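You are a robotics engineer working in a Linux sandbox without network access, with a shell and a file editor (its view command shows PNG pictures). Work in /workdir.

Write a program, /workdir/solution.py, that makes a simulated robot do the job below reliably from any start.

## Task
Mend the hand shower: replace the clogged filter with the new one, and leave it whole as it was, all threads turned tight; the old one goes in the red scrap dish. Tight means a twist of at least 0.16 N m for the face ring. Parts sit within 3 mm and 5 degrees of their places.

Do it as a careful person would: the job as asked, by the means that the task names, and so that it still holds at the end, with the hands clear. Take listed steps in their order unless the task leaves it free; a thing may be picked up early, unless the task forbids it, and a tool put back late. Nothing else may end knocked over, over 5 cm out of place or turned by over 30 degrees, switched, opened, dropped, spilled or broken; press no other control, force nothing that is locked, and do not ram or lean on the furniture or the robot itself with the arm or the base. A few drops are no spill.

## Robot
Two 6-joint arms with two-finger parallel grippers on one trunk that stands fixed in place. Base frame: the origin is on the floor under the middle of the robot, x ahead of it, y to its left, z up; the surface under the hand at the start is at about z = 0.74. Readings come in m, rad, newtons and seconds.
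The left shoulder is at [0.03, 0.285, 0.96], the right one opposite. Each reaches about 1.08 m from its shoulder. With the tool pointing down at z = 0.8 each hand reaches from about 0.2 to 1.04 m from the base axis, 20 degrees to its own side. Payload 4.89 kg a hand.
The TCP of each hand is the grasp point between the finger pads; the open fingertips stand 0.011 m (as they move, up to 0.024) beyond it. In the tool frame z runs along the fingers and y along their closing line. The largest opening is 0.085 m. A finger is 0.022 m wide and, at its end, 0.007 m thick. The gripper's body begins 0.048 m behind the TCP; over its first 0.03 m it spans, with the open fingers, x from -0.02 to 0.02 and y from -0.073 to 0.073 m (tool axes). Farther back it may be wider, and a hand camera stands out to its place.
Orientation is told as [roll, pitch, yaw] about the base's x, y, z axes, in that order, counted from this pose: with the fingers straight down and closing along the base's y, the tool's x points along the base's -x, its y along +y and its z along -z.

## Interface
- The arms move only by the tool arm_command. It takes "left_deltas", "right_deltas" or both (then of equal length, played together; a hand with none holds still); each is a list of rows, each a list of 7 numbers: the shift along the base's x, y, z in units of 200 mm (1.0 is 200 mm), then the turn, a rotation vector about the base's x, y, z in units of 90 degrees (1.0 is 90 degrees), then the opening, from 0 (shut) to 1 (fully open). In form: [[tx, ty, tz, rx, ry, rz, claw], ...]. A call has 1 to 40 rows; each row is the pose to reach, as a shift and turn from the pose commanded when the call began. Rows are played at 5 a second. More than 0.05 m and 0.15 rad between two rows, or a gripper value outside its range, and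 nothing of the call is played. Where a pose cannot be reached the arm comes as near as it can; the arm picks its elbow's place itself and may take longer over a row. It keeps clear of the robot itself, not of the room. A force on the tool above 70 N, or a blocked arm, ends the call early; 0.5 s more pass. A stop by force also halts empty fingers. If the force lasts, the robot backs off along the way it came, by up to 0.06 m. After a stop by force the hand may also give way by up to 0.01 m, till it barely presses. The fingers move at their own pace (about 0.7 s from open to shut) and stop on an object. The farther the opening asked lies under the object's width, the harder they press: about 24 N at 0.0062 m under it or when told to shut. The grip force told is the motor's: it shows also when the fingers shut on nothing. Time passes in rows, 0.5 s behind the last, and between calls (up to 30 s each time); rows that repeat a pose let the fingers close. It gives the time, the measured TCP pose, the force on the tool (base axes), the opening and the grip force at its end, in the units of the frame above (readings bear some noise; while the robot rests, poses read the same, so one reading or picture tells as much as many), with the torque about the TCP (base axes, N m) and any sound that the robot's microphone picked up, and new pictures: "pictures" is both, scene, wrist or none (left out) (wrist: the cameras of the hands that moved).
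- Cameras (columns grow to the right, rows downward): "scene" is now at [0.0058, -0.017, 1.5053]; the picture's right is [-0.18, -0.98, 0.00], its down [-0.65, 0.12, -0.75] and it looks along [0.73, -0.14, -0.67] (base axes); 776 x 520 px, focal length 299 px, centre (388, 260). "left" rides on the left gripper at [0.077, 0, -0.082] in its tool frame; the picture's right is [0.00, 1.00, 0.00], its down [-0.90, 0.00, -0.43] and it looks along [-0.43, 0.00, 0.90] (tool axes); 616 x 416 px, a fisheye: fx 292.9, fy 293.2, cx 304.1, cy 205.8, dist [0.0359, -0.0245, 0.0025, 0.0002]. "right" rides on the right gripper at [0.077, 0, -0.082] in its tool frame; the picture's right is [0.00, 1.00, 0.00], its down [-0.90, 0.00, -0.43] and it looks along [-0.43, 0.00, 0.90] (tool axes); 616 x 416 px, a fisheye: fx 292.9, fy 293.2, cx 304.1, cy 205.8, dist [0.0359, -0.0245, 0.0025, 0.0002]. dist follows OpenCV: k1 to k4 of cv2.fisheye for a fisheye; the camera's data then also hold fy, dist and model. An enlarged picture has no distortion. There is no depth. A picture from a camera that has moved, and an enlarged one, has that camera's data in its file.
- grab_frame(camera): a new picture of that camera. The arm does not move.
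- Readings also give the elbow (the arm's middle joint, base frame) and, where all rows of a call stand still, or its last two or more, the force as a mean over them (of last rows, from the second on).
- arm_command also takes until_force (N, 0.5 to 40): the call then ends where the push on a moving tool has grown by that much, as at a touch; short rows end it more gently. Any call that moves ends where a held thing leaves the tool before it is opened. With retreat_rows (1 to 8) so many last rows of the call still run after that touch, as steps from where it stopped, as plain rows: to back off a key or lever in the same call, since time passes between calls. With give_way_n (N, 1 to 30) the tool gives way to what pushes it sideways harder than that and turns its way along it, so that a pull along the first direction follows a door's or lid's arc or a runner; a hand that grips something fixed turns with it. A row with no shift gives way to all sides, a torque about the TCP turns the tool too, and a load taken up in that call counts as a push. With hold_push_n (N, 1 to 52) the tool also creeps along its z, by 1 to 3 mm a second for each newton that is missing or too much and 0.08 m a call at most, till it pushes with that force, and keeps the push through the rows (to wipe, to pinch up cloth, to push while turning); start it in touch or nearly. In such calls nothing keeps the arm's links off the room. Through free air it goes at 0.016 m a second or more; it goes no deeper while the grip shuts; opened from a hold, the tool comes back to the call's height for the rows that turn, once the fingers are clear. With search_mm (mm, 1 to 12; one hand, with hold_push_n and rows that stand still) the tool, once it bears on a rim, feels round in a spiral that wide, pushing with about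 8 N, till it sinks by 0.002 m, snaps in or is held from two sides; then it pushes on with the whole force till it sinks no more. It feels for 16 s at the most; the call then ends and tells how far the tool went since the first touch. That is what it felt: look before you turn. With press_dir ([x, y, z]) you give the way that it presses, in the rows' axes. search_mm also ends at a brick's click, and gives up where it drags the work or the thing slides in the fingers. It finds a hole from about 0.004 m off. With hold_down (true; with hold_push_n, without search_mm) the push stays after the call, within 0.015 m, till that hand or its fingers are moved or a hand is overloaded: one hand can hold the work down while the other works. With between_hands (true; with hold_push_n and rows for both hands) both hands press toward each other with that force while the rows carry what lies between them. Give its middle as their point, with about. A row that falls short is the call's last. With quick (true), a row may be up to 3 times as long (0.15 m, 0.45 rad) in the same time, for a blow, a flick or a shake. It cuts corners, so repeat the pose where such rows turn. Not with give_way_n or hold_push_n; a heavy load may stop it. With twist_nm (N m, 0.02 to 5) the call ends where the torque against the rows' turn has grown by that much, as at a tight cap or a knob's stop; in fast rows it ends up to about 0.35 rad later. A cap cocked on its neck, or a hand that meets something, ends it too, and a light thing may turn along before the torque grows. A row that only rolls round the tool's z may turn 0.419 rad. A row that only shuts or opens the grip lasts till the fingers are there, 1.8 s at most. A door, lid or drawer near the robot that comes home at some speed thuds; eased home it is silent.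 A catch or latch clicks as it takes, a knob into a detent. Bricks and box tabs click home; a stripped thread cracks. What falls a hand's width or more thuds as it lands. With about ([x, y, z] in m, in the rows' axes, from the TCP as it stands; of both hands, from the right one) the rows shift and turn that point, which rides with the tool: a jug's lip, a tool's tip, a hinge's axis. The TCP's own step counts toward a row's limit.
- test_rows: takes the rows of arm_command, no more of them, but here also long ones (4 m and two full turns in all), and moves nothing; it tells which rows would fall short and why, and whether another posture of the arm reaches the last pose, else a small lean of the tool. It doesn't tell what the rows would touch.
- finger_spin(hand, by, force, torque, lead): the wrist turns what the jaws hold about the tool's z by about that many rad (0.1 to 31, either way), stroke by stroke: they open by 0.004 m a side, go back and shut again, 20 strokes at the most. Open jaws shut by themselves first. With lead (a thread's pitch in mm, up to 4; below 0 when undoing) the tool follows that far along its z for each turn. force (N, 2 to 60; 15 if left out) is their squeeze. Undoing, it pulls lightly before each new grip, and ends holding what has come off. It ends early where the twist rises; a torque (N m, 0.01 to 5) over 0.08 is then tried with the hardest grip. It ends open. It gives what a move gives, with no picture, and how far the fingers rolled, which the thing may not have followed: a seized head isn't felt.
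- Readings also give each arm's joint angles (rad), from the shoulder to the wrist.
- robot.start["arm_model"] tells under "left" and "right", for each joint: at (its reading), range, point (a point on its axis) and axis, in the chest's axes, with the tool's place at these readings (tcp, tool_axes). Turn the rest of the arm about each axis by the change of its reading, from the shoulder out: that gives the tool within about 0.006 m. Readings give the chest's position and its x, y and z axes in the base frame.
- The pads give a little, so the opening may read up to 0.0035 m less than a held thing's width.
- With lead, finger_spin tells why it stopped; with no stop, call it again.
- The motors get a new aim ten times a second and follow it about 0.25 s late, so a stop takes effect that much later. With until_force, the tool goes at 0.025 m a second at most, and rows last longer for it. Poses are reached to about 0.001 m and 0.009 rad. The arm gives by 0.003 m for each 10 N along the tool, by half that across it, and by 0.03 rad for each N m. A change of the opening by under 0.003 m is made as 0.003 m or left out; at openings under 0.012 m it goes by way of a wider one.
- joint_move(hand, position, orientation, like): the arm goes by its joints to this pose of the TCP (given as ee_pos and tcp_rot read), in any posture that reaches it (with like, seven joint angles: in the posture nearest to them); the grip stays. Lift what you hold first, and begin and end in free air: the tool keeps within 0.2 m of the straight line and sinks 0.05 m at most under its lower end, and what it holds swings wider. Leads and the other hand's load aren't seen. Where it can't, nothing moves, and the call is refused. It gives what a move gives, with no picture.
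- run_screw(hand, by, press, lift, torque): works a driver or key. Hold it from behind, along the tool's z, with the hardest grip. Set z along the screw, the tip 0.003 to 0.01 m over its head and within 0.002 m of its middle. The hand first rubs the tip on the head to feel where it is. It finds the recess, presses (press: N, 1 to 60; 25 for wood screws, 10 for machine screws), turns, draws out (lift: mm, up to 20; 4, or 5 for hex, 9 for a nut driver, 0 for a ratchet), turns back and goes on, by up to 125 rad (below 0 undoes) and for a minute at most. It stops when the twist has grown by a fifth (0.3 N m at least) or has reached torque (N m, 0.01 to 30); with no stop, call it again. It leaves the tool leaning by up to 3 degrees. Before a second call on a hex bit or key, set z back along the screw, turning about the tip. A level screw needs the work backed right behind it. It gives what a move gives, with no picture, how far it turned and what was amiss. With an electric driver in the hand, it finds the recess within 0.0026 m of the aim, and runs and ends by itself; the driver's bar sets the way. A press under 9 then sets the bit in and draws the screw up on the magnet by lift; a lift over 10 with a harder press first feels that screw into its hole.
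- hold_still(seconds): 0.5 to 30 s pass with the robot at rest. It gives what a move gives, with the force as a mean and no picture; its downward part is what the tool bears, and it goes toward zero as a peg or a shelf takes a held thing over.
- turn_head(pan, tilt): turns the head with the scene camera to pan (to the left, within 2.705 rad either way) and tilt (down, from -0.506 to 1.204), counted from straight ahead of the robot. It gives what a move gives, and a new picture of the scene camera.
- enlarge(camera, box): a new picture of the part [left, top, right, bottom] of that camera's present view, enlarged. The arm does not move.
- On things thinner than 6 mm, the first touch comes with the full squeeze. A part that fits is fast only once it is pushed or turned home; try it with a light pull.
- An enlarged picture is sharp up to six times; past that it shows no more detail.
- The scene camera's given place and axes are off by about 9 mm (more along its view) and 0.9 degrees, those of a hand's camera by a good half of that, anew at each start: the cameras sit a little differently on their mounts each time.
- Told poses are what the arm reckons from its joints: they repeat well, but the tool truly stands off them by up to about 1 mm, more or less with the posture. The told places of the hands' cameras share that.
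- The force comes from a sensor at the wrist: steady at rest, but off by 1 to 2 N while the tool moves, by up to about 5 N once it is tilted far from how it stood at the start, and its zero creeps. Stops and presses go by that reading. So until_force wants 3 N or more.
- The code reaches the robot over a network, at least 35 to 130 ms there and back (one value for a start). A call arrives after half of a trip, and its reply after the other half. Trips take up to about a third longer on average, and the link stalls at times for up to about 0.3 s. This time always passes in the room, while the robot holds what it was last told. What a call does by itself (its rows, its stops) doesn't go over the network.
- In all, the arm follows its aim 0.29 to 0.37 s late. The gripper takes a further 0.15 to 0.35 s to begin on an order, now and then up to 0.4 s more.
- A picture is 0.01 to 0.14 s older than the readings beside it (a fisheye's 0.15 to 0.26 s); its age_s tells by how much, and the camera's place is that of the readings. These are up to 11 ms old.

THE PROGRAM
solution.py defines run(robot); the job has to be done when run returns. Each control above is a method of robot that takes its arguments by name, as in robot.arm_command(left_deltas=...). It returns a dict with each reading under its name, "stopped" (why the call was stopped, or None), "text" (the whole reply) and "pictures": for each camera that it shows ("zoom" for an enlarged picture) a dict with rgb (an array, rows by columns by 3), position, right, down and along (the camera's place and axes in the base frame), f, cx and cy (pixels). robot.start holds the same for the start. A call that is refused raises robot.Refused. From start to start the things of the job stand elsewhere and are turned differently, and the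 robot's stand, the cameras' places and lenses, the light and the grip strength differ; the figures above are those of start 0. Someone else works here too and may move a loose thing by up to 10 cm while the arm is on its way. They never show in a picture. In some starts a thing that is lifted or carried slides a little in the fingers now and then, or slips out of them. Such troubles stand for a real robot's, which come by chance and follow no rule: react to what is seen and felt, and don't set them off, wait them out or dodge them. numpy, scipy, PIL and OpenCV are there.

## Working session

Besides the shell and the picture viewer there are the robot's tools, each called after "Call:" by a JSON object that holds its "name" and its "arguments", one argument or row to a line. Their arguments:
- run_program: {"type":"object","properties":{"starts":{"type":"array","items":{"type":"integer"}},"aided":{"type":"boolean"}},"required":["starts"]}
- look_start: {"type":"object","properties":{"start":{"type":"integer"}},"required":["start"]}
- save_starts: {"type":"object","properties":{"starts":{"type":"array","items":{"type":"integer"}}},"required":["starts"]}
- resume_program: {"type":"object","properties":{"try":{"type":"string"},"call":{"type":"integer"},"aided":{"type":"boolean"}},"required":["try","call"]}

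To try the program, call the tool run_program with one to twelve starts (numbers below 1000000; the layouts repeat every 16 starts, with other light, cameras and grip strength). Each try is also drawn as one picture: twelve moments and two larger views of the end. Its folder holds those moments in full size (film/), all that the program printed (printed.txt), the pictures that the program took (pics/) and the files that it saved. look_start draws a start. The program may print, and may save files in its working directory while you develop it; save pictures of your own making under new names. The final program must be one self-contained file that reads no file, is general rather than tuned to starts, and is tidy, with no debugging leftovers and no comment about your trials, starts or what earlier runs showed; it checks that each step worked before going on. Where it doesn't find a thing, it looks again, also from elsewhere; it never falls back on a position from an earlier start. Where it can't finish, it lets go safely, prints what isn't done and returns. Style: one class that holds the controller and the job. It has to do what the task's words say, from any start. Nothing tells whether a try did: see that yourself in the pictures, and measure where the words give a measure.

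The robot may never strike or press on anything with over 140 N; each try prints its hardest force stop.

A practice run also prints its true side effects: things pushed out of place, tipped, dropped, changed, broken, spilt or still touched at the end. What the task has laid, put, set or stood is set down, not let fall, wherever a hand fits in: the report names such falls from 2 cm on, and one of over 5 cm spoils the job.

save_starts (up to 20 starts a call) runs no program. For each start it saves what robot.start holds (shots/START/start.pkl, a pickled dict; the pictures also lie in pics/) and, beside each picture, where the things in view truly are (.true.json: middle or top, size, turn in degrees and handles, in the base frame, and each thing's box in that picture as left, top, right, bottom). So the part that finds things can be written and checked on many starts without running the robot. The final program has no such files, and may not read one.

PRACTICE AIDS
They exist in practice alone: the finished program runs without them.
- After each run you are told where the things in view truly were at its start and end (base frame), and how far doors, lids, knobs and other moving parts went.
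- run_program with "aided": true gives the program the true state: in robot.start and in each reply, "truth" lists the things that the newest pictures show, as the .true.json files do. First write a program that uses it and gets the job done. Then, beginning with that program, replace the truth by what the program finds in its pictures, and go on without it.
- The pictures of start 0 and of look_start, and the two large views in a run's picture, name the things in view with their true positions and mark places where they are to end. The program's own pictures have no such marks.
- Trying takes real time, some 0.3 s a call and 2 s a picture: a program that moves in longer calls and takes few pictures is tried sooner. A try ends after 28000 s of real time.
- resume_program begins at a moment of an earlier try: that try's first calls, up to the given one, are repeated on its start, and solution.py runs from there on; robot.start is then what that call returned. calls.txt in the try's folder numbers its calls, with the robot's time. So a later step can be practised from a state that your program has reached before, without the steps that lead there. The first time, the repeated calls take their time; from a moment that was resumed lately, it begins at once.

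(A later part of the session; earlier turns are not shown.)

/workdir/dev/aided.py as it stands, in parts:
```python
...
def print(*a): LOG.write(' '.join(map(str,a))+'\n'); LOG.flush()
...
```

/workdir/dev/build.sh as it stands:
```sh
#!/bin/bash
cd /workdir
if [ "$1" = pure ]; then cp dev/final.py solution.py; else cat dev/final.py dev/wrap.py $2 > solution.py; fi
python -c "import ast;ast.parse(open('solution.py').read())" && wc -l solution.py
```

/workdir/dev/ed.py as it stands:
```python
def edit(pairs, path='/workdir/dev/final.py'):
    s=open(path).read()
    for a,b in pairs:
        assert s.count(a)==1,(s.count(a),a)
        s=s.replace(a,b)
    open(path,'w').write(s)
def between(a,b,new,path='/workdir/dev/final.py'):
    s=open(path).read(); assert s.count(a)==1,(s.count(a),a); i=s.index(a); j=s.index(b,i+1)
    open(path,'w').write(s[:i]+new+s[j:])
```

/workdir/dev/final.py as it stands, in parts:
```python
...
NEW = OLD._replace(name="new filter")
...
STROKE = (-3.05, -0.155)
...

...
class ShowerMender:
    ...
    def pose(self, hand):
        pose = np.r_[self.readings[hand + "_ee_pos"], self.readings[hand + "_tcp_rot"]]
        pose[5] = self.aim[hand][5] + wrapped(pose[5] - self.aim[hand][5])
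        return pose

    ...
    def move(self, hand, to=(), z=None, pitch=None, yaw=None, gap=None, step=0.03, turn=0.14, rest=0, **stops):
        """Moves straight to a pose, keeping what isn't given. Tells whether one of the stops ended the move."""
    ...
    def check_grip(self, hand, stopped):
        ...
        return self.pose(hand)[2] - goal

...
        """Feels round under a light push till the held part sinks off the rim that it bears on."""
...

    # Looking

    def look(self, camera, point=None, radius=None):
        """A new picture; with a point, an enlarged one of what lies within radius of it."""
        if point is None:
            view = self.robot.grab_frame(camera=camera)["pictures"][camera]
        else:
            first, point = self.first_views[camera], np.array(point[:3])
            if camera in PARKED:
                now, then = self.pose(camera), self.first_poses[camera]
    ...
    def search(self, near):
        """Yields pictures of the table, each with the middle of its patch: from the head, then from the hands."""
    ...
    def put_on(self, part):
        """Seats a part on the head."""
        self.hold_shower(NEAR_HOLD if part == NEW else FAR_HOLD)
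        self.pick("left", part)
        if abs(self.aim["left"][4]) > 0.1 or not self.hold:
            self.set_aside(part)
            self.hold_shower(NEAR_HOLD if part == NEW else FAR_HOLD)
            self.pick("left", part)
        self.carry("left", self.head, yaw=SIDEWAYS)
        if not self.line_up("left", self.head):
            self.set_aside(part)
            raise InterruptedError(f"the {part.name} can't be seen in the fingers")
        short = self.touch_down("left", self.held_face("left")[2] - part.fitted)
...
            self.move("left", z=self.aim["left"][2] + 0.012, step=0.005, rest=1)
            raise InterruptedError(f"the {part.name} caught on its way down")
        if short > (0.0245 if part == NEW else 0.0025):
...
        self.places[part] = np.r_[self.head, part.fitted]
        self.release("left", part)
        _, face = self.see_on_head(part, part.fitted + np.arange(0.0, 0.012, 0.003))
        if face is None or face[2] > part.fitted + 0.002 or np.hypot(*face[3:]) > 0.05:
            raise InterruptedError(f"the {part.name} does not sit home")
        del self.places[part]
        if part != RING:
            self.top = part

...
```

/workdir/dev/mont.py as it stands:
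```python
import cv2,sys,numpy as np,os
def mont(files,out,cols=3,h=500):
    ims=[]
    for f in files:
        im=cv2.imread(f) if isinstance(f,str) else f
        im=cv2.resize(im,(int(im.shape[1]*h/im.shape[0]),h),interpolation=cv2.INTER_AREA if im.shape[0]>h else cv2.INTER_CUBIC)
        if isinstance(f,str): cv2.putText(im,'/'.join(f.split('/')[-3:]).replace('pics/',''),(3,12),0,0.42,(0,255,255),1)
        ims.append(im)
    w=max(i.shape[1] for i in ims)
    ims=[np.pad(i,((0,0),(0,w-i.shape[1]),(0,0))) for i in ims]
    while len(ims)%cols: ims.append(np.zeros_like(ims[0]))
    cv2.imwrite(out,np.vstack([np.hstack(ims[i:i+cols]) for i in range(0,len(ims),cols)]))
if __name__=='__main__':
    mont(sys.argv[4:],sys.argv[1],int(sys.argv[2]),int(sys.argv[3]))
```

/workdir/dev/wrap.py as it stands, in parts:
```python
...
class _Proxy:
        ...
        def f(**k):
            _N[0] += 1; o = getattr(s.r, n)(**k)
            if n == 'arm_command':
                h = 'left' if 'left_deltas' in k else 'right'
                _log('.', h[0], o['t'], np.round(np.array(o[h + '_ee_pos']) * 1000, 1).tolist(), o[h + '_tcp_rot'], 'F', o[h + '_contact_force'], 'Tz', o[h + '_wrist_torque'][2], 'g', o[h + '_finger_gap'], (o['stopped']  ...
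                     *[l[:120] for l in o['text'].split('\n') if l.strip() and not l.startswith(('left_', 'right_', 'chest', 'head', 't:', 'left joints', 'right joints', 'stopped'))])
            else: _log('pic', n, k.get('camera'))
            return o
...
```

```bash
cd /workdir && cat > /tmp/e2.py <<'EOF'
import sys; sys.path.insert(0,'/workdir/dev')
from ed import *
edit([
("FINAL_TWIST = 0.4","FINAL_TWIST = 0.34"),
("""        if short > (0.0245 if part == NEW else 0.008):
            self.move("left", z=self.aim["left"][2] + 0.012, step=0.005, rest=1)
            raise InterruptedError(f"the {part.name} caught on its way down")
        self.move("left", z=self.aim["left"][2] - short - 0.008, step=0.001, until_force=15 if part == NEW else 10)
""","""        home = self.aim["left"][2] - short
        if short > (0.031 if part == NEW else 0.009):
            self.move("left", z=self.aim["left"][2] + 0.012, step=0.005, rest=1)
            raise InterruptedError(f"the {part.name} caught on its way down")
        if short > (0.0245 if part == NEW else 0.0025):
            self.feel_round("left")
        self.move("left", z=home - 0.008, step=0.001, until_force=15 if part == NEW else 8)
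"""),
("""    # Looking
""","""    def feel_round(self, hand):
        \"\"\"Feels round under a light push till the held part sinks off the rim that it bears on.\"\"\"
        self.readings = self.robot.arm_command(**{hand + "_deltas": [[0.0] * 7] * 5}, hold_push_n=8, search_mm=2)
        self.aim[hand] = self.pose(hand)
        self.check_grip(hand, self.readings["stopped"] or "")

    # Looking
"""),
])
EOF
python /tmp/e2.py && dev/build.sh dev
cat > dev/summ.py <<'EOF'
import sys,glob,re
for d in sorted(glob.glob('/workdir/runs/%s_start*'%sys.argv[1]),key=lambda s:int(s.split('start')[1])):
    L=open(d+'/log.txt').read().split('\n')
    part=None;out=[];tz=[];tight=False
    for l in L:
        m=re.search(r'> put_on (.*)',l)
        if m: part=m.group(1).split()[1]
        if '> tighten_ring' in l: part=None;tight=True
        if '> lay_shower' in l: tight=False
        if '< touch_down' in l and part: out.append('%s %.1f'%(part,float(l.split()[-1])*1000))
        m=re.search(r' \. l .*Tz (\S+)',l)
        if m and tight: tz.append(float(m.group(1)))
    tr=[l.split()[0] for l in L if re.match(r'\d+ <! ',l)]
    print(d.split('/')[-1],'; '.join(out),'| Tz',max(tz) if tz else None,'| retries at',tr)
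EOF
```

```text
1044 solution.py
```

Call:
{"name": "run_program", "arguments": {
  "starts": [20,21,22,23,24,25,26,27,30,31,32,33]
}}

```text
start 20: the program ran to its end; ended at 620 s after 362 calls; force stops 0; side effects: none; picture: runs/023_start20/film.png
truly, at the start (base frame, m): hand shower middle [0.831, -0.239, 0.758], turned -89.0 degrees; new filter middle [0.86, 0.071, 0.765], turned -22.0 degrees; spray plate middle [0.829, -0.167, 0.784], turned -89.0 degrees; face ring middle [0.829, -0.167, 0.775], turned -89.0 degrees; red scrap dish top [0.916, -0.464, 0.744], turned -118.0 degrees
truly, at the end (base frame, m): hand shower middle [0.83, -0.24, 0.758], turned -88.0 degrees; new filter middle [0.827, -0.167, 0.768], turned -86.0 degrees; spray plate middle [0.827, -0.168, 0.784], turned -88.0 degrees; face ring middle [0.827, -0.168, 0.775], turned -89.0 degrees; clogged filter middle [0.887, -0.468, 0.764], turned -130.0 degrees; red scrap dish top [0.916, -0.464, 0.744], turned -118.0 degrees
Trying again: the spray plate is not between the fingers.
Done: the new filter is in, the ring is tight and the clogged filter is in the scrap dish.

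start 21: the program ran to its end; ended at 644 s after 366 calls; force stops 0; side effects: none; picture: runs/023_start21/film.png
truly, at the start (base frame, m): hand shower middle [0.871, -0.188, 0.758], turned -77.0 degrees; new filter middle [0.884, 0.03, 0.765], turned -77.0 degrees; spray plate middle [0.855, -0.118, 0.784], turned -77.0 degrees; face ring middle [0.855, -0.118, 0.775], turned -77.0 degrees; red scrap dish top [0.979, -0.411, 0.744], turned -71.0 degrees; spares tray middle [0.907, 0.102, 0.745], turned -95.0 degrees
truly, at the end (base frame, m): hand shower middle [0.869, -0.188, 0.758], turned -76.0 degrees; new filter middle [0.851, -0.118, 0.768], turned -129.0 degrees; spray plate middle [0.852, -0.118, 0.784], turned -63.0 degrees; face ring middle [0.852, -0.118, 0.775], turned -78.0 degrees; clogged filter middle [0.974, -0.407, 0.764], turned -129.0 degrees; red scrap dish top [0.979, -0.411, 0.744], turned -71.0 degrees
Done: the new filter is in, the ring is tight and the clogged filter is in the scrap dish.

start 22: the program ran to its end; ended at 624 s after 356 calls; force stops 0; side effects: none; picture: runs/023_start22/film.png
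truly, at the start (base frame, m): hand shower middle [0.913, -0.195, 0.758], turned -62.0 degrees; new filter middle [0.897, 0.045, 0.765], turned 78.0 degrees; spray plate middle [0.88, -0.131, 0.784], turned -62.0 degrees; face ring middle [0.88, -0.131, 0.775], turned -62.0 degrees; red scrap dish top [0.902, -0.405, 0.744], turned -110.0 degrees
truly, at the end (base frame, m): hand shower middle [0.909, -0.195, 0.758], turned -63.0 degrees; new filter middle [0.877, -0.131, 0.768], turned 35.0 degrees; spray plate middle [0.877, -0.131, 0.784], turned -61.0 degrees; face ring middle [0.876, -0.131, 0.775], turned -65.0 degrees; clogged filter middle [0.9, -0.412, 0.764], turned -126.0 degrees; red scrap dish top [0.902, -0.405, 0.744], turned -110.0 degrees; blue pyjama top middle [0.843, 0.479, 0.776], its own corners (two of the hem, then the upper outer ends) [[0.764, 0.475, 0.745], [0.836, 0.483, 0.745], [0.892, 0.381, 0.745], [0.788, 0.556, 0.745]], the middle of its top edge [0.927, 0.456, 0.749], 20% lying open; wash tub middle [0.84, 0.47, 0.785], turned -90.0 degrees
Trying again: the new filter is not between the fingers.
Done: the new filter is in, the ring is tight and the clogged filter is in the scrap dish.

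start 23: the program ran to its end; ended at 645 s after 356 calls; force stops 0; side effects: none; picture: runs/023_start23/film.png
truly, at the start (base frame, m): hand shower middle [0.773, -0.144, 0.758], turned -50.0 degrees; new filter middle [0.847, 0.092, 0.765], turned 60.0 degrees; spray plate middle [0.727, -0.089, 0.784], turned -50.0 degrees; face ring middle [0.727, -0.089, 0.775], turned -50.0 degrees; red scrap dish top [0.86, -0.356, 0.744], turned -110.0 degrees; red scrap dish middle [0.86, -0.356, 0.752], turned -110.0 degrees; spares tray middle [0.857, 0.121, 0.745], turned -117.0 degrees
truly, at the end (base frame, m): hand shower middle [0.776, -0.139, 0.758], turned -50.0 degrees; spray plate middle [0.73, -0.083, 0.784], turned -56.0 degrees; face ring middle [0.729, -0.084, 0.775], turned -97.0 degrees; clogged filter middle [0.848, -0.366, 0.764], turned -122.0 degrees; red scrap dish top [0.86, -0.356, 0.744], turned -110.0 degrees; blue pyjama top middle [0.843, 0.479, 0.776], its own corners (two of the hem, then the upper outer ends) [[0.764, 0.475, 0.745], [0.836, 0.483, 0.745], [0.892, 0.381, 0.745], [0.788, 0.556, 0.745]], the middle of its top edge [0.927, 0.456, 0.749], 20% lying open; wash tub middle [0.84, 0.47, 0.785], turned -90.0 degrees
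Trying again: the fingers met something beside the face ring.
Done: the new filter is in, the ring is tight and the clogged filter is in the scrap dish.

start 24: the program ran to its end; ended at 605 s after 356 calls; force stops 0; side effects: none; picture: runs/023_start24/film.png
truly, at the start (base frame, m): hand shower middle [0.764, -0.183, 0.758], turned -96.0 degrees; new filter middle [0.808, 0.093, 0.765], turned -174.0 degrees; spray plate middle [0.771, -0.111, 0.784], turned -96.0 degrees; face ring middle [0.771, -0.111, 0.775], turned -96.0 degrees; red scrap dish top [0.85, -0.411, 0.744], turned -107.0 degrees; spares tray middle [0.841, 0.069, 0.745], turned -97.0 degrees; red scrap dish middle [0.85, -0.411, 0.752], turned -107.0 degrees
truly, at the end (base frame, m): hand shower middle [0.761, -0.185, 0.758], turned -97.0 degrees; new filter middle [0.769, -0.114, 0.768], turned 114.0 degrees; spray plate middle [0.769, -0.114, 0.785], turned -98.0 degrees; face ring middle [0.769, -0.114, 0.775], turned -97.0 degrees; clogged filter middle [0.835, -0.406, 0.764], turned -129.0 degrees; red scrap dish top [0.85, -0.411, 0.744], turned -107.0 degrees; blue pyjama top middle [0.843, 0.479, 0.776], its own corners (two of the hem, then the upper outer ends) [[0.764, 0.475, 0.745], [0.836, 0.483, 0.745], [0.892, 0.381, 0.745], [0.788, 0.556, 0.745]], the middle of its top edge [0.927, 0.456, 0.749], 20% lying open; wash tub middle [0.84, 0.47, 0.785], turned -90.0 degrees; red scrap dish middle [0.85, -0.411, 0.752], turned -107.0 degrees
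Trying again: the spray plate is not between the fingers.
Done: the new filter is in, the ring is tight and the clogged filter is in the scrap dish.

start 25: the program ran to its end; ended at 337 s after 218 calls; force stops 0; side effects: none; picture: runs/023_start25/film.png
truly, at the start (base frame, m): hand shower middle [0.762, -0.188, 0.758], turned -41.0 degrees; new filter middle [0.865, 0.121, 0.765], turned -18.0 degrees; spray plate middle [0.708, -0.141, 0.784], turned -41.0 degrees; face ring middle [0.708, -0.141, 0.775], turned -41.0 degrees; red scrap dish top [0.88, -0.414, 0.744], turned -86.0 degrees; red scrap dish middle [0.88, -0.414, 0.752], turned -86.0 degrees; spares tray middle [0.86, 0.082, 0.745], turned -91.0 degrees
truly, at the end (base frame, m): hand shower middle [0.631, -0.126, 0.758], turned -89.0 degrees; new filter middle [0.865, 0.121, 0.765], turned -18.0 degrees; spray plate middle [0.64, 0.149, 0.748], turned -89.0 degrees; face ring middle [0.545, 0.124, 0.749], turned -88.0 degrees; clogged filter middle [0.629, -0.054, 0.768], turned -88.0 degrees; red scrap dish top [0.88, -0.414, 0.744], turned -86.0 degrees; blue pyjama top middle [0.843, 0.479, 0.776], its own corners (two of the hem, then the upper outer ends) [[0.764, 0.475, 0.745], [0.836, 0.483, 0.745], [0.892, 0.381, 0.745], [0.788, 0.556, 0.745]], the middle of its top edge [0.927, 0.456, 0.749], 20% lying open; wash tub middle [0.84, 0.47, 0.785], turned -90.0 degrees
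Trying again: the clogged filter is not between the fingers.
Trying again: the clogged filter is not between the fingers.
Trying again: the clogged filter is not between the fingers.
Trying again: the clogged filter is not between the fingers.
Trying again: the clogged filter is not between the fingers.
Trying again: the clogged filter is not between the fingers.
Trying again: the clogged filter is not between the fingers.
Trying again: the clogged filter is not between the fingers.
Trying again: the clogged filter is not between the fingers.
Trying again: the clogged filter is not between the fingers.
Trying again: the clogged filter is not between the fingers.
Trying again: the clogged filter is not between the fingers.
Stopped, as it failed again and again. Not done: take out the clogged filter, check the empty cup, put in the new filter, put the spray plate back, put the face ring back, tighten the face ring, lay the shower back, put the clogged filter in the scrap dish.

start 26: the program ran to its end; ended at 616 s after 352 calls; force stops 0; side effects: none; picture: runs/023_start26/film.png
truly, at the start (base frame, m): hand shower middle [0.819, -0.184, 0.758], turned -115.0 degrees; new filter middle [0.899, 0.095, 0.765], turned -175.0 degrees; spray plate middle [0.85, -0.119, 0.784], turned -115.0 degrees; face ring middle [0.85, -0.119, 0.775], turned -115.0 degrees; red scrap dish top [0.908, -0.426, 0.744], turned -94.0 degrees; spares tray middle [0.865, 0.072, 0.745], turned -88.0 degrees; wash tub middle [0.84, 0.47, 0.785], turned -90.0 degrees; blue pyjama top middle [0.843, 0.479, 0.776], its own corners (two of the hem, then the upper outer ends) [[0.764, 0.475, 0.745], [0.836, 0.483, 0.745], [0.892, 0.381, 0.745], [0.788, 0.556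, 0.745]], the middle of its top edge [0.927, 0.456, 0.749], 20% lying open
truly, at the end (base frame, m): hand shower middle [0.824, -0.184, 0.758], turned -115.0 degrees; new filter middle [0.854, -0.119, 0.768], turned 93.0 degrees; spray plate middle [0.854, -0.119, 0.784], turned -118.0 degrees; face ring middle [0.854, -0.119, 0.775], turned -112.0 degrees; clogged filter middle [0.887, -0.426, 0.764], turned -131.0 degrees; red scrap dish top [0.908, -0.426, 0.744], turned -94.0 degrees; blue pyjama top middle [0.843, 0.479, 0.776], its own corners (two of the hem, then the upper outer ends) [[0.764, 0.475, 0.745], [0.836, 0.483, 0.745], [0.892, 0.381, 0.745], [0.788, 0.556, 0.745]], the middle of its top edge [0.927, 0.456, 0.749], 20% lying open; wash tub middle [0.84, 0.47, 0.785], turned -90.0 degrees
Done: the new filter is in, the ring is tight and the clogged filter is in the scrap dish.

start 27: the program ran to its end; ended at 663 s after 354 calls; force stops 0; side effects: none; picture: runs/023_start27/film.png
truly, at the start (base frame, m): hand shower middle [0.82, -0.146, 0.758], turned -128.0 degrees; new filter middle [0.898, 0.079, 0.765], turned 177.0 degrees; spray plate middle [0.864, -0.089, 0.784], turned -128.0 degrees; face ring middle [0.864, -0.089, 0.775], turned -128.0 degrees; red scrap dish top [0.912, -0.356, 0.744], turned -98.0 degrees; spares tray middle [0.901, 0.103, 0.745], turned -91.0 degrees; red scrap dish middle [0.912, -0.356, 0.752], turned -98.0 degrees
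truly, at the end (base frame, m): hand shower middle [0.821, -0.146, 0.758], turned -129.0 degrees; new filter middle [0.867, -0.09, 0.768], turned 69.0 degrees; spray plate middle [0.867, -0.09, 0.784], turned -137.0 degrees; face ring middle [0.867, -0.09, 0.775], turned -129.0 degrees; clogged filter middle [0.897, -0.355, 0.764], turned -125.0 degrees; red scrap dish top [0.912, -0.356, 0.744], turned -98.0 degrees
Done: the new filter is in, the ring is tight and the clogged filter is in the scrap dish.

start 30: the program ran to its end; ended at 608 s after 352 calls; force stops 0; side effects: none; picture: runs/023_start30/film.png
truly, at the start (base frame, m): hand shower middle [0.877, -0.18, 0.758], turned -71.0 degrees; new filter middle [0.776, 0.121, 0.765], turned -83.0 degrees; spray plate middle [0.854, -0.112, 0.784], turned -71.0 degrees; face ring middle [0.854, -0.112, 0.775], turned -71.0 degrees; red scrap dish top [0.889, -0.385, 0.744], turned -72.0 degrees; spares tray middle [0.846, 0.128, 0.745], turned -103.0 degrees; red scrap dish middle [0.889, -0.385, 0.752], turned -72.0 degrees
truly, at the end (base frame, m): hand shower middle [0.88, -0.181, 0.758], turned -70.0 degrees; new filter middle [0.856, -0.113, 0.768], turned -63.0 degrees; spray plate middle [0.856, -0.114, 0.784], turned -67.0 degrees; face ring middle [0.856, -0.113, 0.775], turned -73.0 degrees; clogged filter middle [0.877, -0.386, 0.764], turned -129.0 degrees; red scrap dish top [0.889, -0.385, 0.744], turned -72.0 degrees; blue pyjama top middle [0.843, 0.479, 0.776], its own corners (two of the hem, then the upper outer ends) [[0.764, 0.475, 0.745], [0.836, 0.483, 0.745], [0.892, 0.381, 0.745], [0.788, 0.556, 0.745]], the middle of its top edge [0.927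, 0.456, 0.749], 20% lying open; wash tub middle [0.84, 0.47, 0.785], turned -90.0 degrees
Done: the new filter is in, the ring is tight and the clogged filter is in the scrap dish.

start 31: the program ran to its end; ended at 700 s after 423 calls; force stops 0; side effects: none; picture: runs/023_start31/film.png
truly, at the start (base frame, m): hand shower middle [0.895, -0.212, 0.758], turned -89.0 degrees; new filter middle [0.843, 0.111, 0.765], turned 19.0 degrees; spray plate middle [0.893, -0.14, 0.784], turned -89.0 degrees; face ring middle [0.893, -0.14, 0.775], turned -89.0 degrees; red scrap dish top [0.848, -0.443, 0.744], turned -115.0 degrees; red scrap dish middle [0.848, -0.443, 0.752], turned -115.0 degrees
truly, at the end (base frame, m): hand shower middle [0.89, -0.214, 0.758], turned -87.0 degrees; new filter middle [0.885, -0.142, 0.768], turned -52.0 degrees; spray plate middle [0.885, -0.142, 0.784], turned -88.0 degrees; face ring middle [0.886, -0.142, 0.775], turned -89.0 degrees; clogged filter middle [0.534, -0.006, 0.76], turned -89.0 degrees; red scrap dish top [0.848, -0.443, 0.744], turned -115.0 degrees; blue pyjama top middle [0.843, 0.479, 0.776], its own corners (two of the hem, then the upper outer ends) [[0.764, 0.475, 0.745], [0.836, 0.483, 0.745], [0.892, 0.381, 0.745], [0.788, 0.556, 0.745]], the middle of its top edge [0.927, 0.456, 0.749], 20% lying open; wash tub middle [0.84, 0.47, 0.785], turned -90.0 degrees; red scrap dish middle [0.848, -0.443, 0.752], turned -115.0 degrees
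Trying again: the new filter is not between the fingers.
Trying again: the right hand fell short.
Trying again: the right hand fell short.
Trying again: the right hand fell short.
Trying again: the right hand fell short.
Trying again: the right hand fell short.
Trying again: the right hand fell short.
Trying again: the right hand fell short.
Trying again: the right hand fell short.
Trying again: the right hand fell short.
Trying again: the right hand fell short.
Trying again: the right hand fell short.
Trying again: the right hand fell short.
Stopped, as it failed again and again. Not done: put the clogged filter in the scrap dish.

start 32: the program ran to its end; ended at 605 s after 353 calls; force stops 0; side effects: none; picture: runs/023_start32/film.png
truly, at the start (base frame, m): hand shower middle [0.795, -0.127, 0.758], turned -48.0 degrees; new filter middle [0.878, 0.06, 0.765], turned 132.0 degrees; spray plate middle [0.746, -0.074, 0.784], turned -48.0 degrees; face ring middle [0.746, -0.074, 0.775], turned -48.0 degrees; red scrap dish top [0.881, -0.427, 0.744], turned -81.0 degrees; spares tray middle [0.842, 0.127, 0.745], turned -89.0 degrees; red scrap dish middle [0.881, -0.427, 0.752], turned -81.0 degrees
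truly, at the end (base frame, m): hand shower middle [0.793, -0.128, 0.758], turned -48.0 degrees; new filter middle [0.745, -0.075, 0.768], turned 108.0 degrees; spray plate middle [0.745, -0.075, 0.784], turned -51.0 degrees; face ring middle [0.745, -0.075, 0.775], turned -50.0 degrees; clogged filter middle [0.865, -0.429, 0.764], turned -130.0 degrees; red scrap dish top [0.881, -0.427, 0.744], turned -81.0 degrees; blue pyjama top middle [0.843, 0.479, 0.776], its own corners (two of the hem, then the upper outer ends) [[0.764, 0.475, 0.745], [0.836, 0.483, 0.745], [0.892, 0.381, 0.745], [0.788, 0.556, 0.745]], the middle of its top edge [0.927, 0.456, 0.749], 20% lying open; wash tub middle [0.84, 0.47, 0.785], turned -90.0 degrees
Done: the new filter is in, the ring is tight and the clogged filter is in the scrap dish.

start 33: the program ran to its end; ended at 748 s after 429 calls; force stops 0; side effects: sh scrap was pushed out of place; picture: runs/023_start33/film.png
truly, at the start (base frame, m): hand shower middle [0.9, -0.205, 0.758], turned -101.0 degrees; new filter middle [0.867, 0.064, 0.765], turned 23.0 degrees; spray plate middle [0.914, -0.135, 0.784], turned -101.0 degrees; face ring middle [0.914, -0.135, 0.775], turned -101.0 degrees; red scrap dish top [0.923, -0.407, 0.744], turned -84.0 degrees
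truly, at the end (base frame, m): hand shower middle [0.898, -0.205, 0.758], turned -101.0 degrees; new filter middle [0.912, -0.135, 0.768], turned -44.0 degrees; spray plate middle [0.913, -0.135, 0.784], turned -71.0 degrees; face ring middle [0.912, -0.135, 0.775], turned -99.0 degrees; clogged filter middle [0.998, -0.407, 0.764], turned -122.0 degrees; red scrap dish top [1.003, -0.406, 0.744], turned -87.0 degrees; blue pyjama top middle [0.843, 0.479, 0.776], its own corners (two of the hem, then the upper outer ends) [[0.764, 0.475, 0.745], [0.836, 0.483, 0.745], [0.892, 0.381, 0.745], [0.788, 0.556, 0.745]], the middle of its top edge [0.927, 0.456, 0.749], 20% lying open; wash tub middle [0.84, 0.47, 0.785], turned -90.0 degrees
Done: the new filter is in, the ring is tight and the clogged filter is in the scrap dish.
```

```bash
cd /workdir && python dev/summ.py 023; echo; grep -m1 -B16 -A14 "<! take_off" runs/023_start25/log.txt | cut -c1-150; echo; awk '/> scrap_old/{f=1} f' runs/023_start31/log.txt | head -24 | cut -c1-150; echo;  awk '/> scrap_old/{f=1} f' runs/023_start33/log.txt | cut -c1-170 | sed -n 18,70p
```

```text
023_start20 filter -0.4; plate 0.3; ring -0.2 | Tz 0.37 | retries at ['198']
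023_start21 filter -0.0; filter 0.1; plate 0.9; ring 0.1 | Tz 0.45 | retries at []
023_start22 filter -0.3; plate -0.1; ring -0.4 | Tz 0.47 | retries at ['174']
023_start23 filter -1.8; plate -0.2; ring -0.5 | Tz 0.43 | retries at ['219']
023_start24 filter 0.4; plate 1.1; ring 5.2 | Tz 0.53 | retries at ['198']
023_start25  | Tz None | retries at ['145', '151', '157', '163', '169', '175', '181', '187', '193', '200', '206', '212']
023_start26 filter -0.1; plate 0.6; ring 0.5 | Tz 0.51 | retries at []
023_start27 filter -0.8; plate -0.1; ring 4.0 | Tz 0.57 | retries at []
023_start30 filter 19.8; plate 0.3; ring 5.0 | Tz 0.39 | retries at []
023_start31 filter -0.4; plate 0.7; ring -0.1 | Tz 0.54 | retries at ['177', '342', '349', '356', '363', '370', '377', '384', '391', '398', '405', '412', '419']
023_start32 filter -0.0; plate 1.1; ring -0.1 | Tz 0.4 | retries at []
023_start33 filter -0.5; filter -0.5; plate 0.2; ring 5.3 | Tz 0.38 | retries at []

138    . l 243.5 [629.4, -53.6, 838.6] [-0.002, 0.004, -1.564] F [0.0, 0.3, 0.3] Tz 0.0 g 0.0619 
139    pic enlarge left
139    = find_part clogged filter [ 0.629  -0.0536  0.7885  0.0192 -0.0017]
139  > pick left clogged filter
139   > approach left clogged filter
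140    . l 244.7 [629.7, -53.6, 860.0] [-0.002, 0.004, -1.564] F [-0.3, -0.1, 0.2] Tz -0.01 g 0.0619 
141    . l 246.0 [629.7, -53.7, 860.0] [-0.002, 0.004, -1.564] F [-0.4, 0.2, 0.1] Tz -0.01 g 0.0592 
142    pic enlarge left
142    = find_part clogged filter None
142    = find_part clogged filter [ 0.6288 -0.0524  0.7906 -0.1471  0.0168]
142   < approach [ 0.6288 -0.0524  0.7906 -0.1471  0.0168]
143   . l 247.7 [629.0, -52.5, 827.5] [-0.002, 0.004, -1.564] F [0.1, -0.3, 0.3] Tz 0.02 g 0.0592 
144   . l 250.0 [629.2, -52.8, 802.8] [-0.002, 0.004, -1.564] F [-0.1, 0.2, 0.3] Tz 0.0 g 0.0592 
145   pic enlarge left
145   = find_part clogged filter None
145  <! pick InterruptedError('the clogged filter is not between the fingers')
145 <! take_off InterruptedError('the clogged filter is not between the fingers')
145 > take_off clogged filter filter cup (0.0720,0.9200)
145  > hold_shower (0.0720,0.9200)
145  > pick left clogged filter
145   > approach left clogged filter
146    . l 251.4 [629.1, -51.9, 860.6] [0.0, 0.004, -1.564] F [-0.1, -0.2, -0.7] Tz -0.01 g 0.0592 
147    . l 252.7 [629.1, -51.9, 860.1] [-0.002, 0.004, -1.564] F [-0.3, 0.0, -0.7] Tz -0.02 g 0.0592 
148    pic enlarge left
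148    = find_part clogged filter None
148    = find_part clogged filter [ 0.6294 -0.0448  0.7997 -0.1429  0.0579]
148   < approach [ 0.6294 -0.0448  0.7997 -0.1429  0.0579]
149   . l 254.3 [629.6, -44.4, 837.2] [-0.002, 0.004, -1.564] F [0.3, 0.0, 0.2] Tz 0.02 g 0.0592 
150   . l 256.5 [629.3, -44.5, 811.1] [-0.002, 0.004, -1.564] F [-0.4, -0.1, 0.1] Tz -0.01 g 0.0592 
151   pic enlarge left
151   = find_part clogged filter None

336 > scrap_old_filter
336  > pick right clogged filter
336   > approach right clogged filter
337    . r 591.6 [527.7, -10.4, 859.9] [0.0, -0.007, 0.728] F [-0.3, -0.1, 0.9] Tz 0.01 g 0.0603 
338    pic enlarge right
338    = find_part clogged filter [ 0.5328 -0.0064  0.7797 -0.0128  0.0118]
338   < approach [ 0.5327 -0.0065  0.78    0.      0.    ]
339   . r 593.2 [525.8, -12.0, 817.1] [0.0, -0.005, 0.728] F [-0.2, 0.3, 1.1] Tz 0.02 g 0.0603 
340   . r 596.1 [526.1, -11.2, 774.4] [0.0, -0.007, 0.728] F [-0.6, 0.5, 2.1] Tz 0.01 g 0.0603 
341   pic enlarge right
341   = find_part clogged filter [ 0.5329 -0.0056  0.7789 -0.0087  0.0072]
342   . r 597.2 [525.0, -11.0, 774.5] [0.0, -0.007, 0.728] F [0.5, 0.6, 1.6] Tz 0.02 g 0.0603 
342  <! pick InterruptedError('the right hand fell short')
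342 <! scrap_old_filter InterruptedError('the right hand fell short')
342 > scrap_old_filter
342  > pick right clogged filter
342   > approach right clogged filter
343    . r 598.9 [525.1, -11.6, 860.1] [0.0, -0.007, 0.728] F [-0.2, -0.3, 0.7] Tz 0.0 g 0.0603 
344    . r 600.3 [526.2, -11.8, 860.1] [0.0, -0.007, 0.728] F [-0.4, 0.4, 1.0] Tz 0.0 g 0.0603 
345    pic enlarge right
345    = find_part clogged filter [ 0.5323 -0.0062  0.78   -0.0148  0.0148]
345   < approach [ 0.5323 -0.0062  0.78    0.      0.    ]
346   . r 601.8 [525.6, -11.4, 816.9] [0.0, -0.005, 0.728] F [0.0, 0.2, 0.8] Tz 0.04 g 0.0603 
347   . r 604.7 [525.5, -11.0, 773.7] [0.0, -0.007, 0.728] F [0.3, 0.1, 1.3] Tz 0.04 g 0.0603 

403    pic enlarge right
403    = find_part clogged filter [ 0.537  -0.0066  0.8024 -0.0056  0.003 ]
403   < measure_held True
403   in_tool [-0.932  -0.7476 -4.7783] [-0.01    0.0002 -1.    ]
404   . r 717.8 [535.4, -411.3, 797.6] [-0.004, -0.004, 0.0] F [-0.6, 0.3, -0.3] Tz 0.02 g 0.0392 
404  > carry right [ 0.9068 -0.4118]
405   . r 719.6 [535.4, -411.5, 811.5] [-0.004, -0.004, 0.0] F [-0.1, -0.4, -1.0] Tz 0.01 g 0.0392 
405   > measure_held right
406    pic enlarge right
406    = find_part clogged filter None
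406    = find_part clogged filter [ 0.5341 -0.4117  0.8092 -0.0429  0.1553]
406   < measure_held True
406   in_tool [ 1.2871 -0.1726  2.3393] [-0.1586  0.0387 -0.9866]
407   . r 722.1 [535.5, -411.5, 820.9] [-0.004, -0.006, 0.0] F [0.2, -0.1, -1.1] Tz 0.0 g 0.0392 
407   > measure_held right
408    pic enlarge right
408    = find_part clogged filter [ 0.5387 -0.4128  0.8131 -0.0084  0.1414]
408   < measure_held True
408   in_tool [-3.1936 -1.2309  7.8312] [-0.1469  0.0044 -0.9891]
409   . r 726.5 [906.7, -411.3, 821.2] [-0.006, 0.0, 0.009] F [-0.6, -0.5, -0.6] Tz 0.02 g 0.0392 
410  pic grab_frame right
410  = find_dish  [ 1.0139 -0.4047]
410  > carry right [ 1.0019 -0.4049]
411   . r 728.1 [906.7, -411.4, 826.3] [-0.006, 0.0, 0.009] F [-0.7, 0.8, -0.7] Tz 0.02 g 0.0392 
411   > measure_held right
412    pic enlarge right
412    = find_part clogged filter [ 0.9133 -0.4123  0.8147 -0.0187  0.1099]
412   < measure_held True
412   in_tool [-6.6004 -0.8483 11.6179] [-0.1099  0.0117 -0.9939]
413   . r 729.7 [906.5, -411.2, 829.0] [-0.006, 0.002, 0.009] F [-0.8, -0.5, -0.4] Tz 0.0 g 0.0392 
413   > measure_held right
414    pic enlarge right
414    = find_part clogged filter [ 0.9138 -0.4122  0.8167 -0.0316  0.0892]
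414   < measure_held True
414   in_tool [-7.3328 -1.0186 12.2893] [-0.0873  0.0248 -0.9959]
415   . r 731.9 [1001.1, -404.4, 829.5] [-0.004, -0.148, 0.014] F [-1.5, -0.2, -0.2] Tz 0.02 g 0.0392 
416  pic grab_frame right
416  = find_dish  [ 0.9969 -0.4077]
416  > carry right [ 0.9849 -0.4079]
417   . r 733.4 [984.2, -407.8, 828.1] [-0.003, -0.061, 0.014] F [-1.0, 0.3, -0.4] Tz 0.02 g 0.0392 
418  pic grab_frame right
418  = find_dish  [ 0.9854 -0.4048]
418  > measure_held right
419   pic enlarge right
419   = find_part clogged filter [ 0.9968 -0.4085  0.8115 -0.0044 -0.0248]
419  < measure_held True
419  in_tool [-11.5496  -0.8068  17.3723] [-0.0363  0.0018 -0.9993]
419  > touch_down right 0.0270
420   . r 735.4 [984.5, -407.8, 808.1] [-0.004, -0.063, 0.014] F [-1.2, -0.1, -0.7] Tz 0.03 g 0.0392 
421   . r 737.8 [984.1, -407.7, 801.3] [-0.004, -0.063, 0.014] F [-0.6, 0.4, 0.1] Tz 0.03 g 0.0392 stopped in row 9 (right hand): the force on the tool changed by as muc
421  < touch_down 0.0002
422  . r 739.2 [984.1, -407.8, 801.3] [-0.004, -0.061, 0.014] F [-1.0, 0.4, -0.3] Tz 0.03 g 0.0564 
423  . r 740.6 [984.9, -408.0, 860.2] [-0.004, -0.063, 0.014] F [-1.2, -0.2, 0.7] Tz 0.01 g 0.0564 
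```

```bash
cd /workdir && python dev/mont.py /tmp/m.png 4 330 runs/023_start25/pics/{139,142,145}_*.png runs/023_start33/pics/{403,406,408,410,419}_*.png; ls runs/023_start25/pics/ | sed -n 1,3p; awk '/> scrap_old/{f=1} f' runs/023_start33/log.txt | cut -c1-170 | sed -n 1,17p;  awk '/> scrap_old/{f=1} f' runs/023_start33/log.txt | cut -c1-170 | sed -n 71,80p; grep -n "find_dish" runs/023_start33/log.txt | head -5; for s in 20 21 22 23 24 26 27 30 32; do awk '/> scrap_old/{f=1} f' runs/023_start$s/log.txt | grep -m1 " \. r " | cut -c1-80; done; grep -c "" runs/023_start33/log.txt;  grep -E "^[0-9]+ (>|<!)" runs/023_start33/log.txt
```

```text
000_left.json
000_left.png
000_right.json
393 > scrap_old_filter
393  > pick right clogged filter
393   > approach right clogged filter
394    . r 701.7 [535.5, -4.9, 859.7] [0.005, 0.004, 0.714] F [-0.1, 0.3, 0.0] Tz 0.0 g 0.0604 
395    pic enlarge right
395    = find_part clogged filter [ 0.5359 -0.0073  0.7802 -0.0138  0.0218]
395   < approach [ 0.536  -0.0073  0.78    0.      0.    ]
396   . r 703.2 [535.7, -6.8, 817.3] [0.005, 0.004, 0.714] F [-0.3, 0.6, -0.4] Tz 0.02 g 0.0604 
397   . r 706.2 [535.8, -7.2, 773.7] [0.005, 0.004, 0.714] F [-0.9, -0.4, 0.3] Tz 0.03 g 0.0604 
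398   pic enlarge right
398   = find_part clogged filter [ 0.5363 -0.0066  0.7794 -0.0128  0.0124]
399   . r 707.3 [535.9, -7.2, 773.8] [0.005, 0.004, 0.714] F [-1.1, -0.3, 0.3] Tz 0.02 g 0.0604 
400   . r 708.6 [535.8, -7.2, 774.9] [-0.001, -0.003, 0.714] F [-0.4, 0.2, 0.2] Tz 0.03 g 0.0604 
401   . r 710.9 [535.8, -7.2, 775.0] [-0.002, -0.004, 0.719] F [-0.4, 0.1, 0.3] Tz 0.02 g 0.04 
401  > carry right (0.5359,-0.4117)
402   . r 713.1 [535.8, -6.6, 797.6] [-0.002, -0.004, 0.719] F [-0.9, 0.3, -0.5] Tz 0.0 g 0.04 
402   > measure_held right
424  . r 742.1 [984.1, -407.7, 889.6] [-0.004, -0.063, 0.014] F [-0.3, -0.6, 0.3] Tz 0.02 g 0.0564 
425  pic enlarge right
425  = find_part clogged filter [ 0.9969 -0.4085  0.7848  0.0024  0.0162]
426  pic grab_frame right
426  = find_dish  [ 1.0024 -0.4078]
426 > withdraw
427  . l 743.4 [550.7, 320.1, 1049.9] [-0.003, -0.004, 0.018] F [-1.1, -0.3, -0.7] Tz -0.01 g 0.0852 
428  . r 744.7 [984.2, -407.7, 889.6] [-0.004, -0.063, 0.014] F [-0.4, -0.8, 0.2] Tz 0.02 g 0.0764 
429  . r 748.2 [549.4, -499.3, 1050.1] [-0.003, -0.007, 0.003] F [-0.1, -0.3, -0.4] Tz 0.02 g 0.0852 
6:4  = find_dish  None
8:5  = find_dish  None
10:6  = find_dish  None
12:7  = find_dish  [ 0.9188 -0.4117]
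661:410  = find_dish  [ 1.0139 -0.4047]
329    . r 577.4 [534.2, -4.8, 860.2] [-0.002, 0.002, 0.719] F [2.0, 1.0, 0.0] T
341    . r 605.4 [534.2, -6.5, 859.6] [-0.001, 0.004, 0.719] F [0.6, 0.3, 0.3] T
331    . r 587.1 [534.8, -6.0, 860.0] [-0.004, -0.002, 0.709] F [0.0, -0.2, -0.3
329    . r 606.1 [534.6, -5.3, 859.9] [0.002, 0.0, 0.718] F [0.5, 1.2, 0.9] Tz -
329    . r 568.5 [535.4, -4.9, 859.9] [0.002, -0.007, 0.712] F [0.7, 0.3, -0.1] 
327    . r 579.8 [534.9, -5.9, 859.8] [0.0, 0.0, 0.709] F [-0.4, -0.4, 0.8] Tz 0
323    . r 620.9 [536.8, -6.0, 860.1] [0.0, -0.005, 0.712] F [-0.2, 0.1, -0.4] T
325    . r 570.2 [534.9, -5.2, 860.1] [0.005, 0.002, 0.721] F [-0.4, 0.0, 0.3] T
322    . r 564.9 [535.5, -6.0, 859.6] [-0.002, 0.002, 0.717] F [1.0, -0.2, 1.0] 
701
0 > find_scrap_dish
7 > unscrew_ring
103 > take_off face ring spray plate (0.1250,0.8000)
113 > take_off spray plate clogged filter (0.1250,0.8000)
131 > take_off clogged filter filter cup (0.0720,0.9200)
158 > measure_head
161 > put_on new filter
257 > put_on spray plate
285 > put_on face ring
307 > tighten_ring
375 > lay_shower_back
393 > scrap_old_filter
426 > withdraw[ WARN:0@0.010] global loadsave.cpp:275 findDecoder imread_('runs/023_start25/pics/139_*.png'): can't open/read file: check file path/integrity
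Traceback (most recent call last):
  File "/workdir/dev/mont.py", line 14, in <module>
    mont(sys.argv[4:],sys.argv[1],int(sys.argv[2]),int(sys.argv[3]))
    ~~~~^^^^^^^^^^^^^^^^^^^^^^^^^^^^^^^^^^^^^^^^^^^^^^^^^^^^^^^^^^^^
  File "/workdir/dev/mont.py", line 6, in mont
    im=cv2.resize(im,(int(im.shape[1]*h/im.shape[0]),h),interpolation=cv2.INTER_AREA if im.shape[0]>h else cv2.INTER_CUBIC)
                          ^^^^^^^^
AttributeError: 'NoneType' object has no attribute 'shape'
```

View /tmp/m.png

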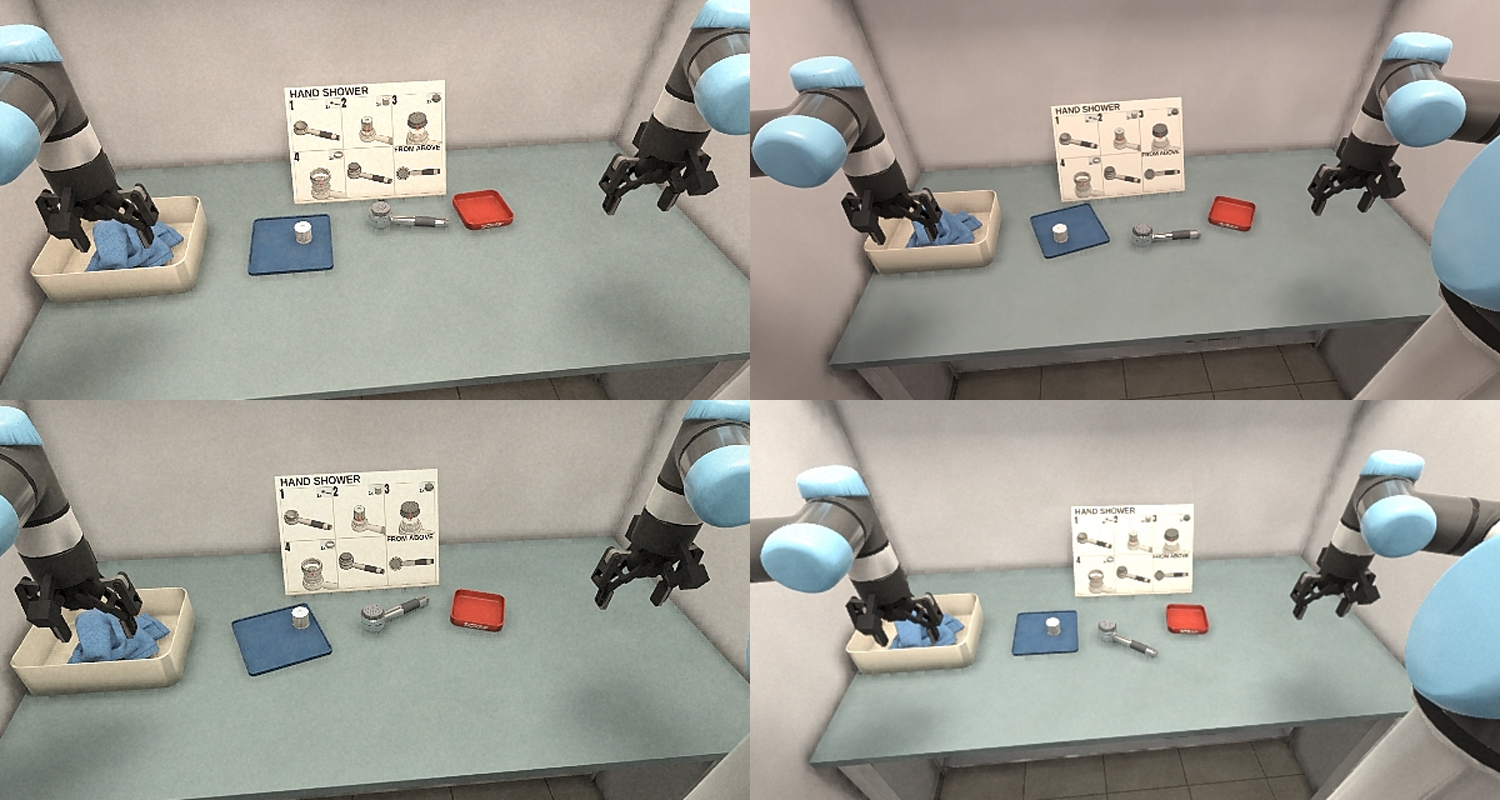

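```bash
cd /workdir && ls runs/023_start25/pics/*.png | xargs -n1 basename | tr '\n' ' '; echo; grep " pic " runs/023_start25/log.txt | awk '{printf "%s ",$1}'; echo; ls runs/023_start33/pics/*.png | xargs -n1 basename | tail -20| tr '\n' ' '; echo; grep " pic " runs/023_start33/log.txt | awk '{printf "%s ",$1}' | tail -c 100
```

```text
000_left.png 000_right.png 000_scene.png 003_scene.png 004_zoom.png 005_zoom.png 006_zoom.png 007_zoom.png 008_scene.png 009_zoom.png 011_zoom.png 014_zoom.png 017_right.png 029_zoom.png 032_zoom.png 034_zoom.png 036_zoom.png 039_zoom.png 041_zoom.png 043_zoom.png 047_zoom.png 055_zoom.png 057_zoom.png 059_zoom.png 062_zoom.png 064_zoom.png 066_zoom.png 069_zoom.png 071_zoom.png 130_zoom.png 132_zoom.png 141_zoom.png 145_zoom.png 150_zoom.png 152_zoom.png 168_zoom.png 171_zoom.png 175_zoom.png 178_zoom.png 181_zoom.png 184_zoom.png 188_zoom.png 191_zoom.png 194_zoom.png 197_zoom.png 200_zoom.png 204_zoom.png 207_zoom.png 210_zoom.png 213_zoom.png 216_zoom.png 220_zoom.png 223_zoom.png 226_zoom.png 229_zoom.png 230_left.png 234_zoom.png 237_zoom.png 240_zoom.png 243_zoom.png 246_zoom.png 
3 4 5 6 7 8 9 11 13 16 25 27 29 31 33 35 37 40 46 48 50 52 54 56 58 60 105 107 115 118 123 125 139 142 145 148 151 154 157 160 163 166 169 172 175 178 181 184 187 190 193 196 197 200 203 206 209 212 
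348_zoom.png 350_zoom.png 418_zoom.png 420_zoom.png 427_zoom.png 430_right.png 439_zoom.png 441_zoom.png 445_zoom.png 450_zoom.png 453_zoom.png 455_zoom.png 457_right.png 459_zoom.png 461_zoom.png 463_right.png 465_right.png 466_zoom.png 472_zoom.png 473_right.png 
285 288 291 296 298 307 309 373 375 381 384 393 395 398 403 406 408 410 412 414 416 418 419 425 426 
```

```bash
cd /workdir && cat > dev/pics.py <<'EOF'
import glob,sys,re
sys.path.insert(0,'/workdir/dev')
def pic(run,call):
    d='/workdir/runs/'+run
    calls=[int(l.split()[0]) for l in open(d+'/log.txt') if re.match(r'\d+ +pic ',l)]
    files=[f for f in sorted(glob.glob(d+'/pics/*.png'),key=lambda f:int(f.split('/')[-1].split('_')[0])) if '/000_' not in f]
    assert len(calls)==len(files),(len(calls),len(files))
    return files[calls.index(call)]
if __name__=='__main__':
    from mont import mont
    fs=[]
    for a in sys.argv[3:]:
        r,cs=a.split(':'); fs+=[pic(r,int(c)) for c in cs.split(',')]
    mont(fs,'/tmp/m.png',int(sys.argv[1]),int(sys.argv[2]))
EOF
python dev/pics.py 4 330 023_start25:139,142,145 023_start33:403,406,408,410,419
```

```text
(no output)
```

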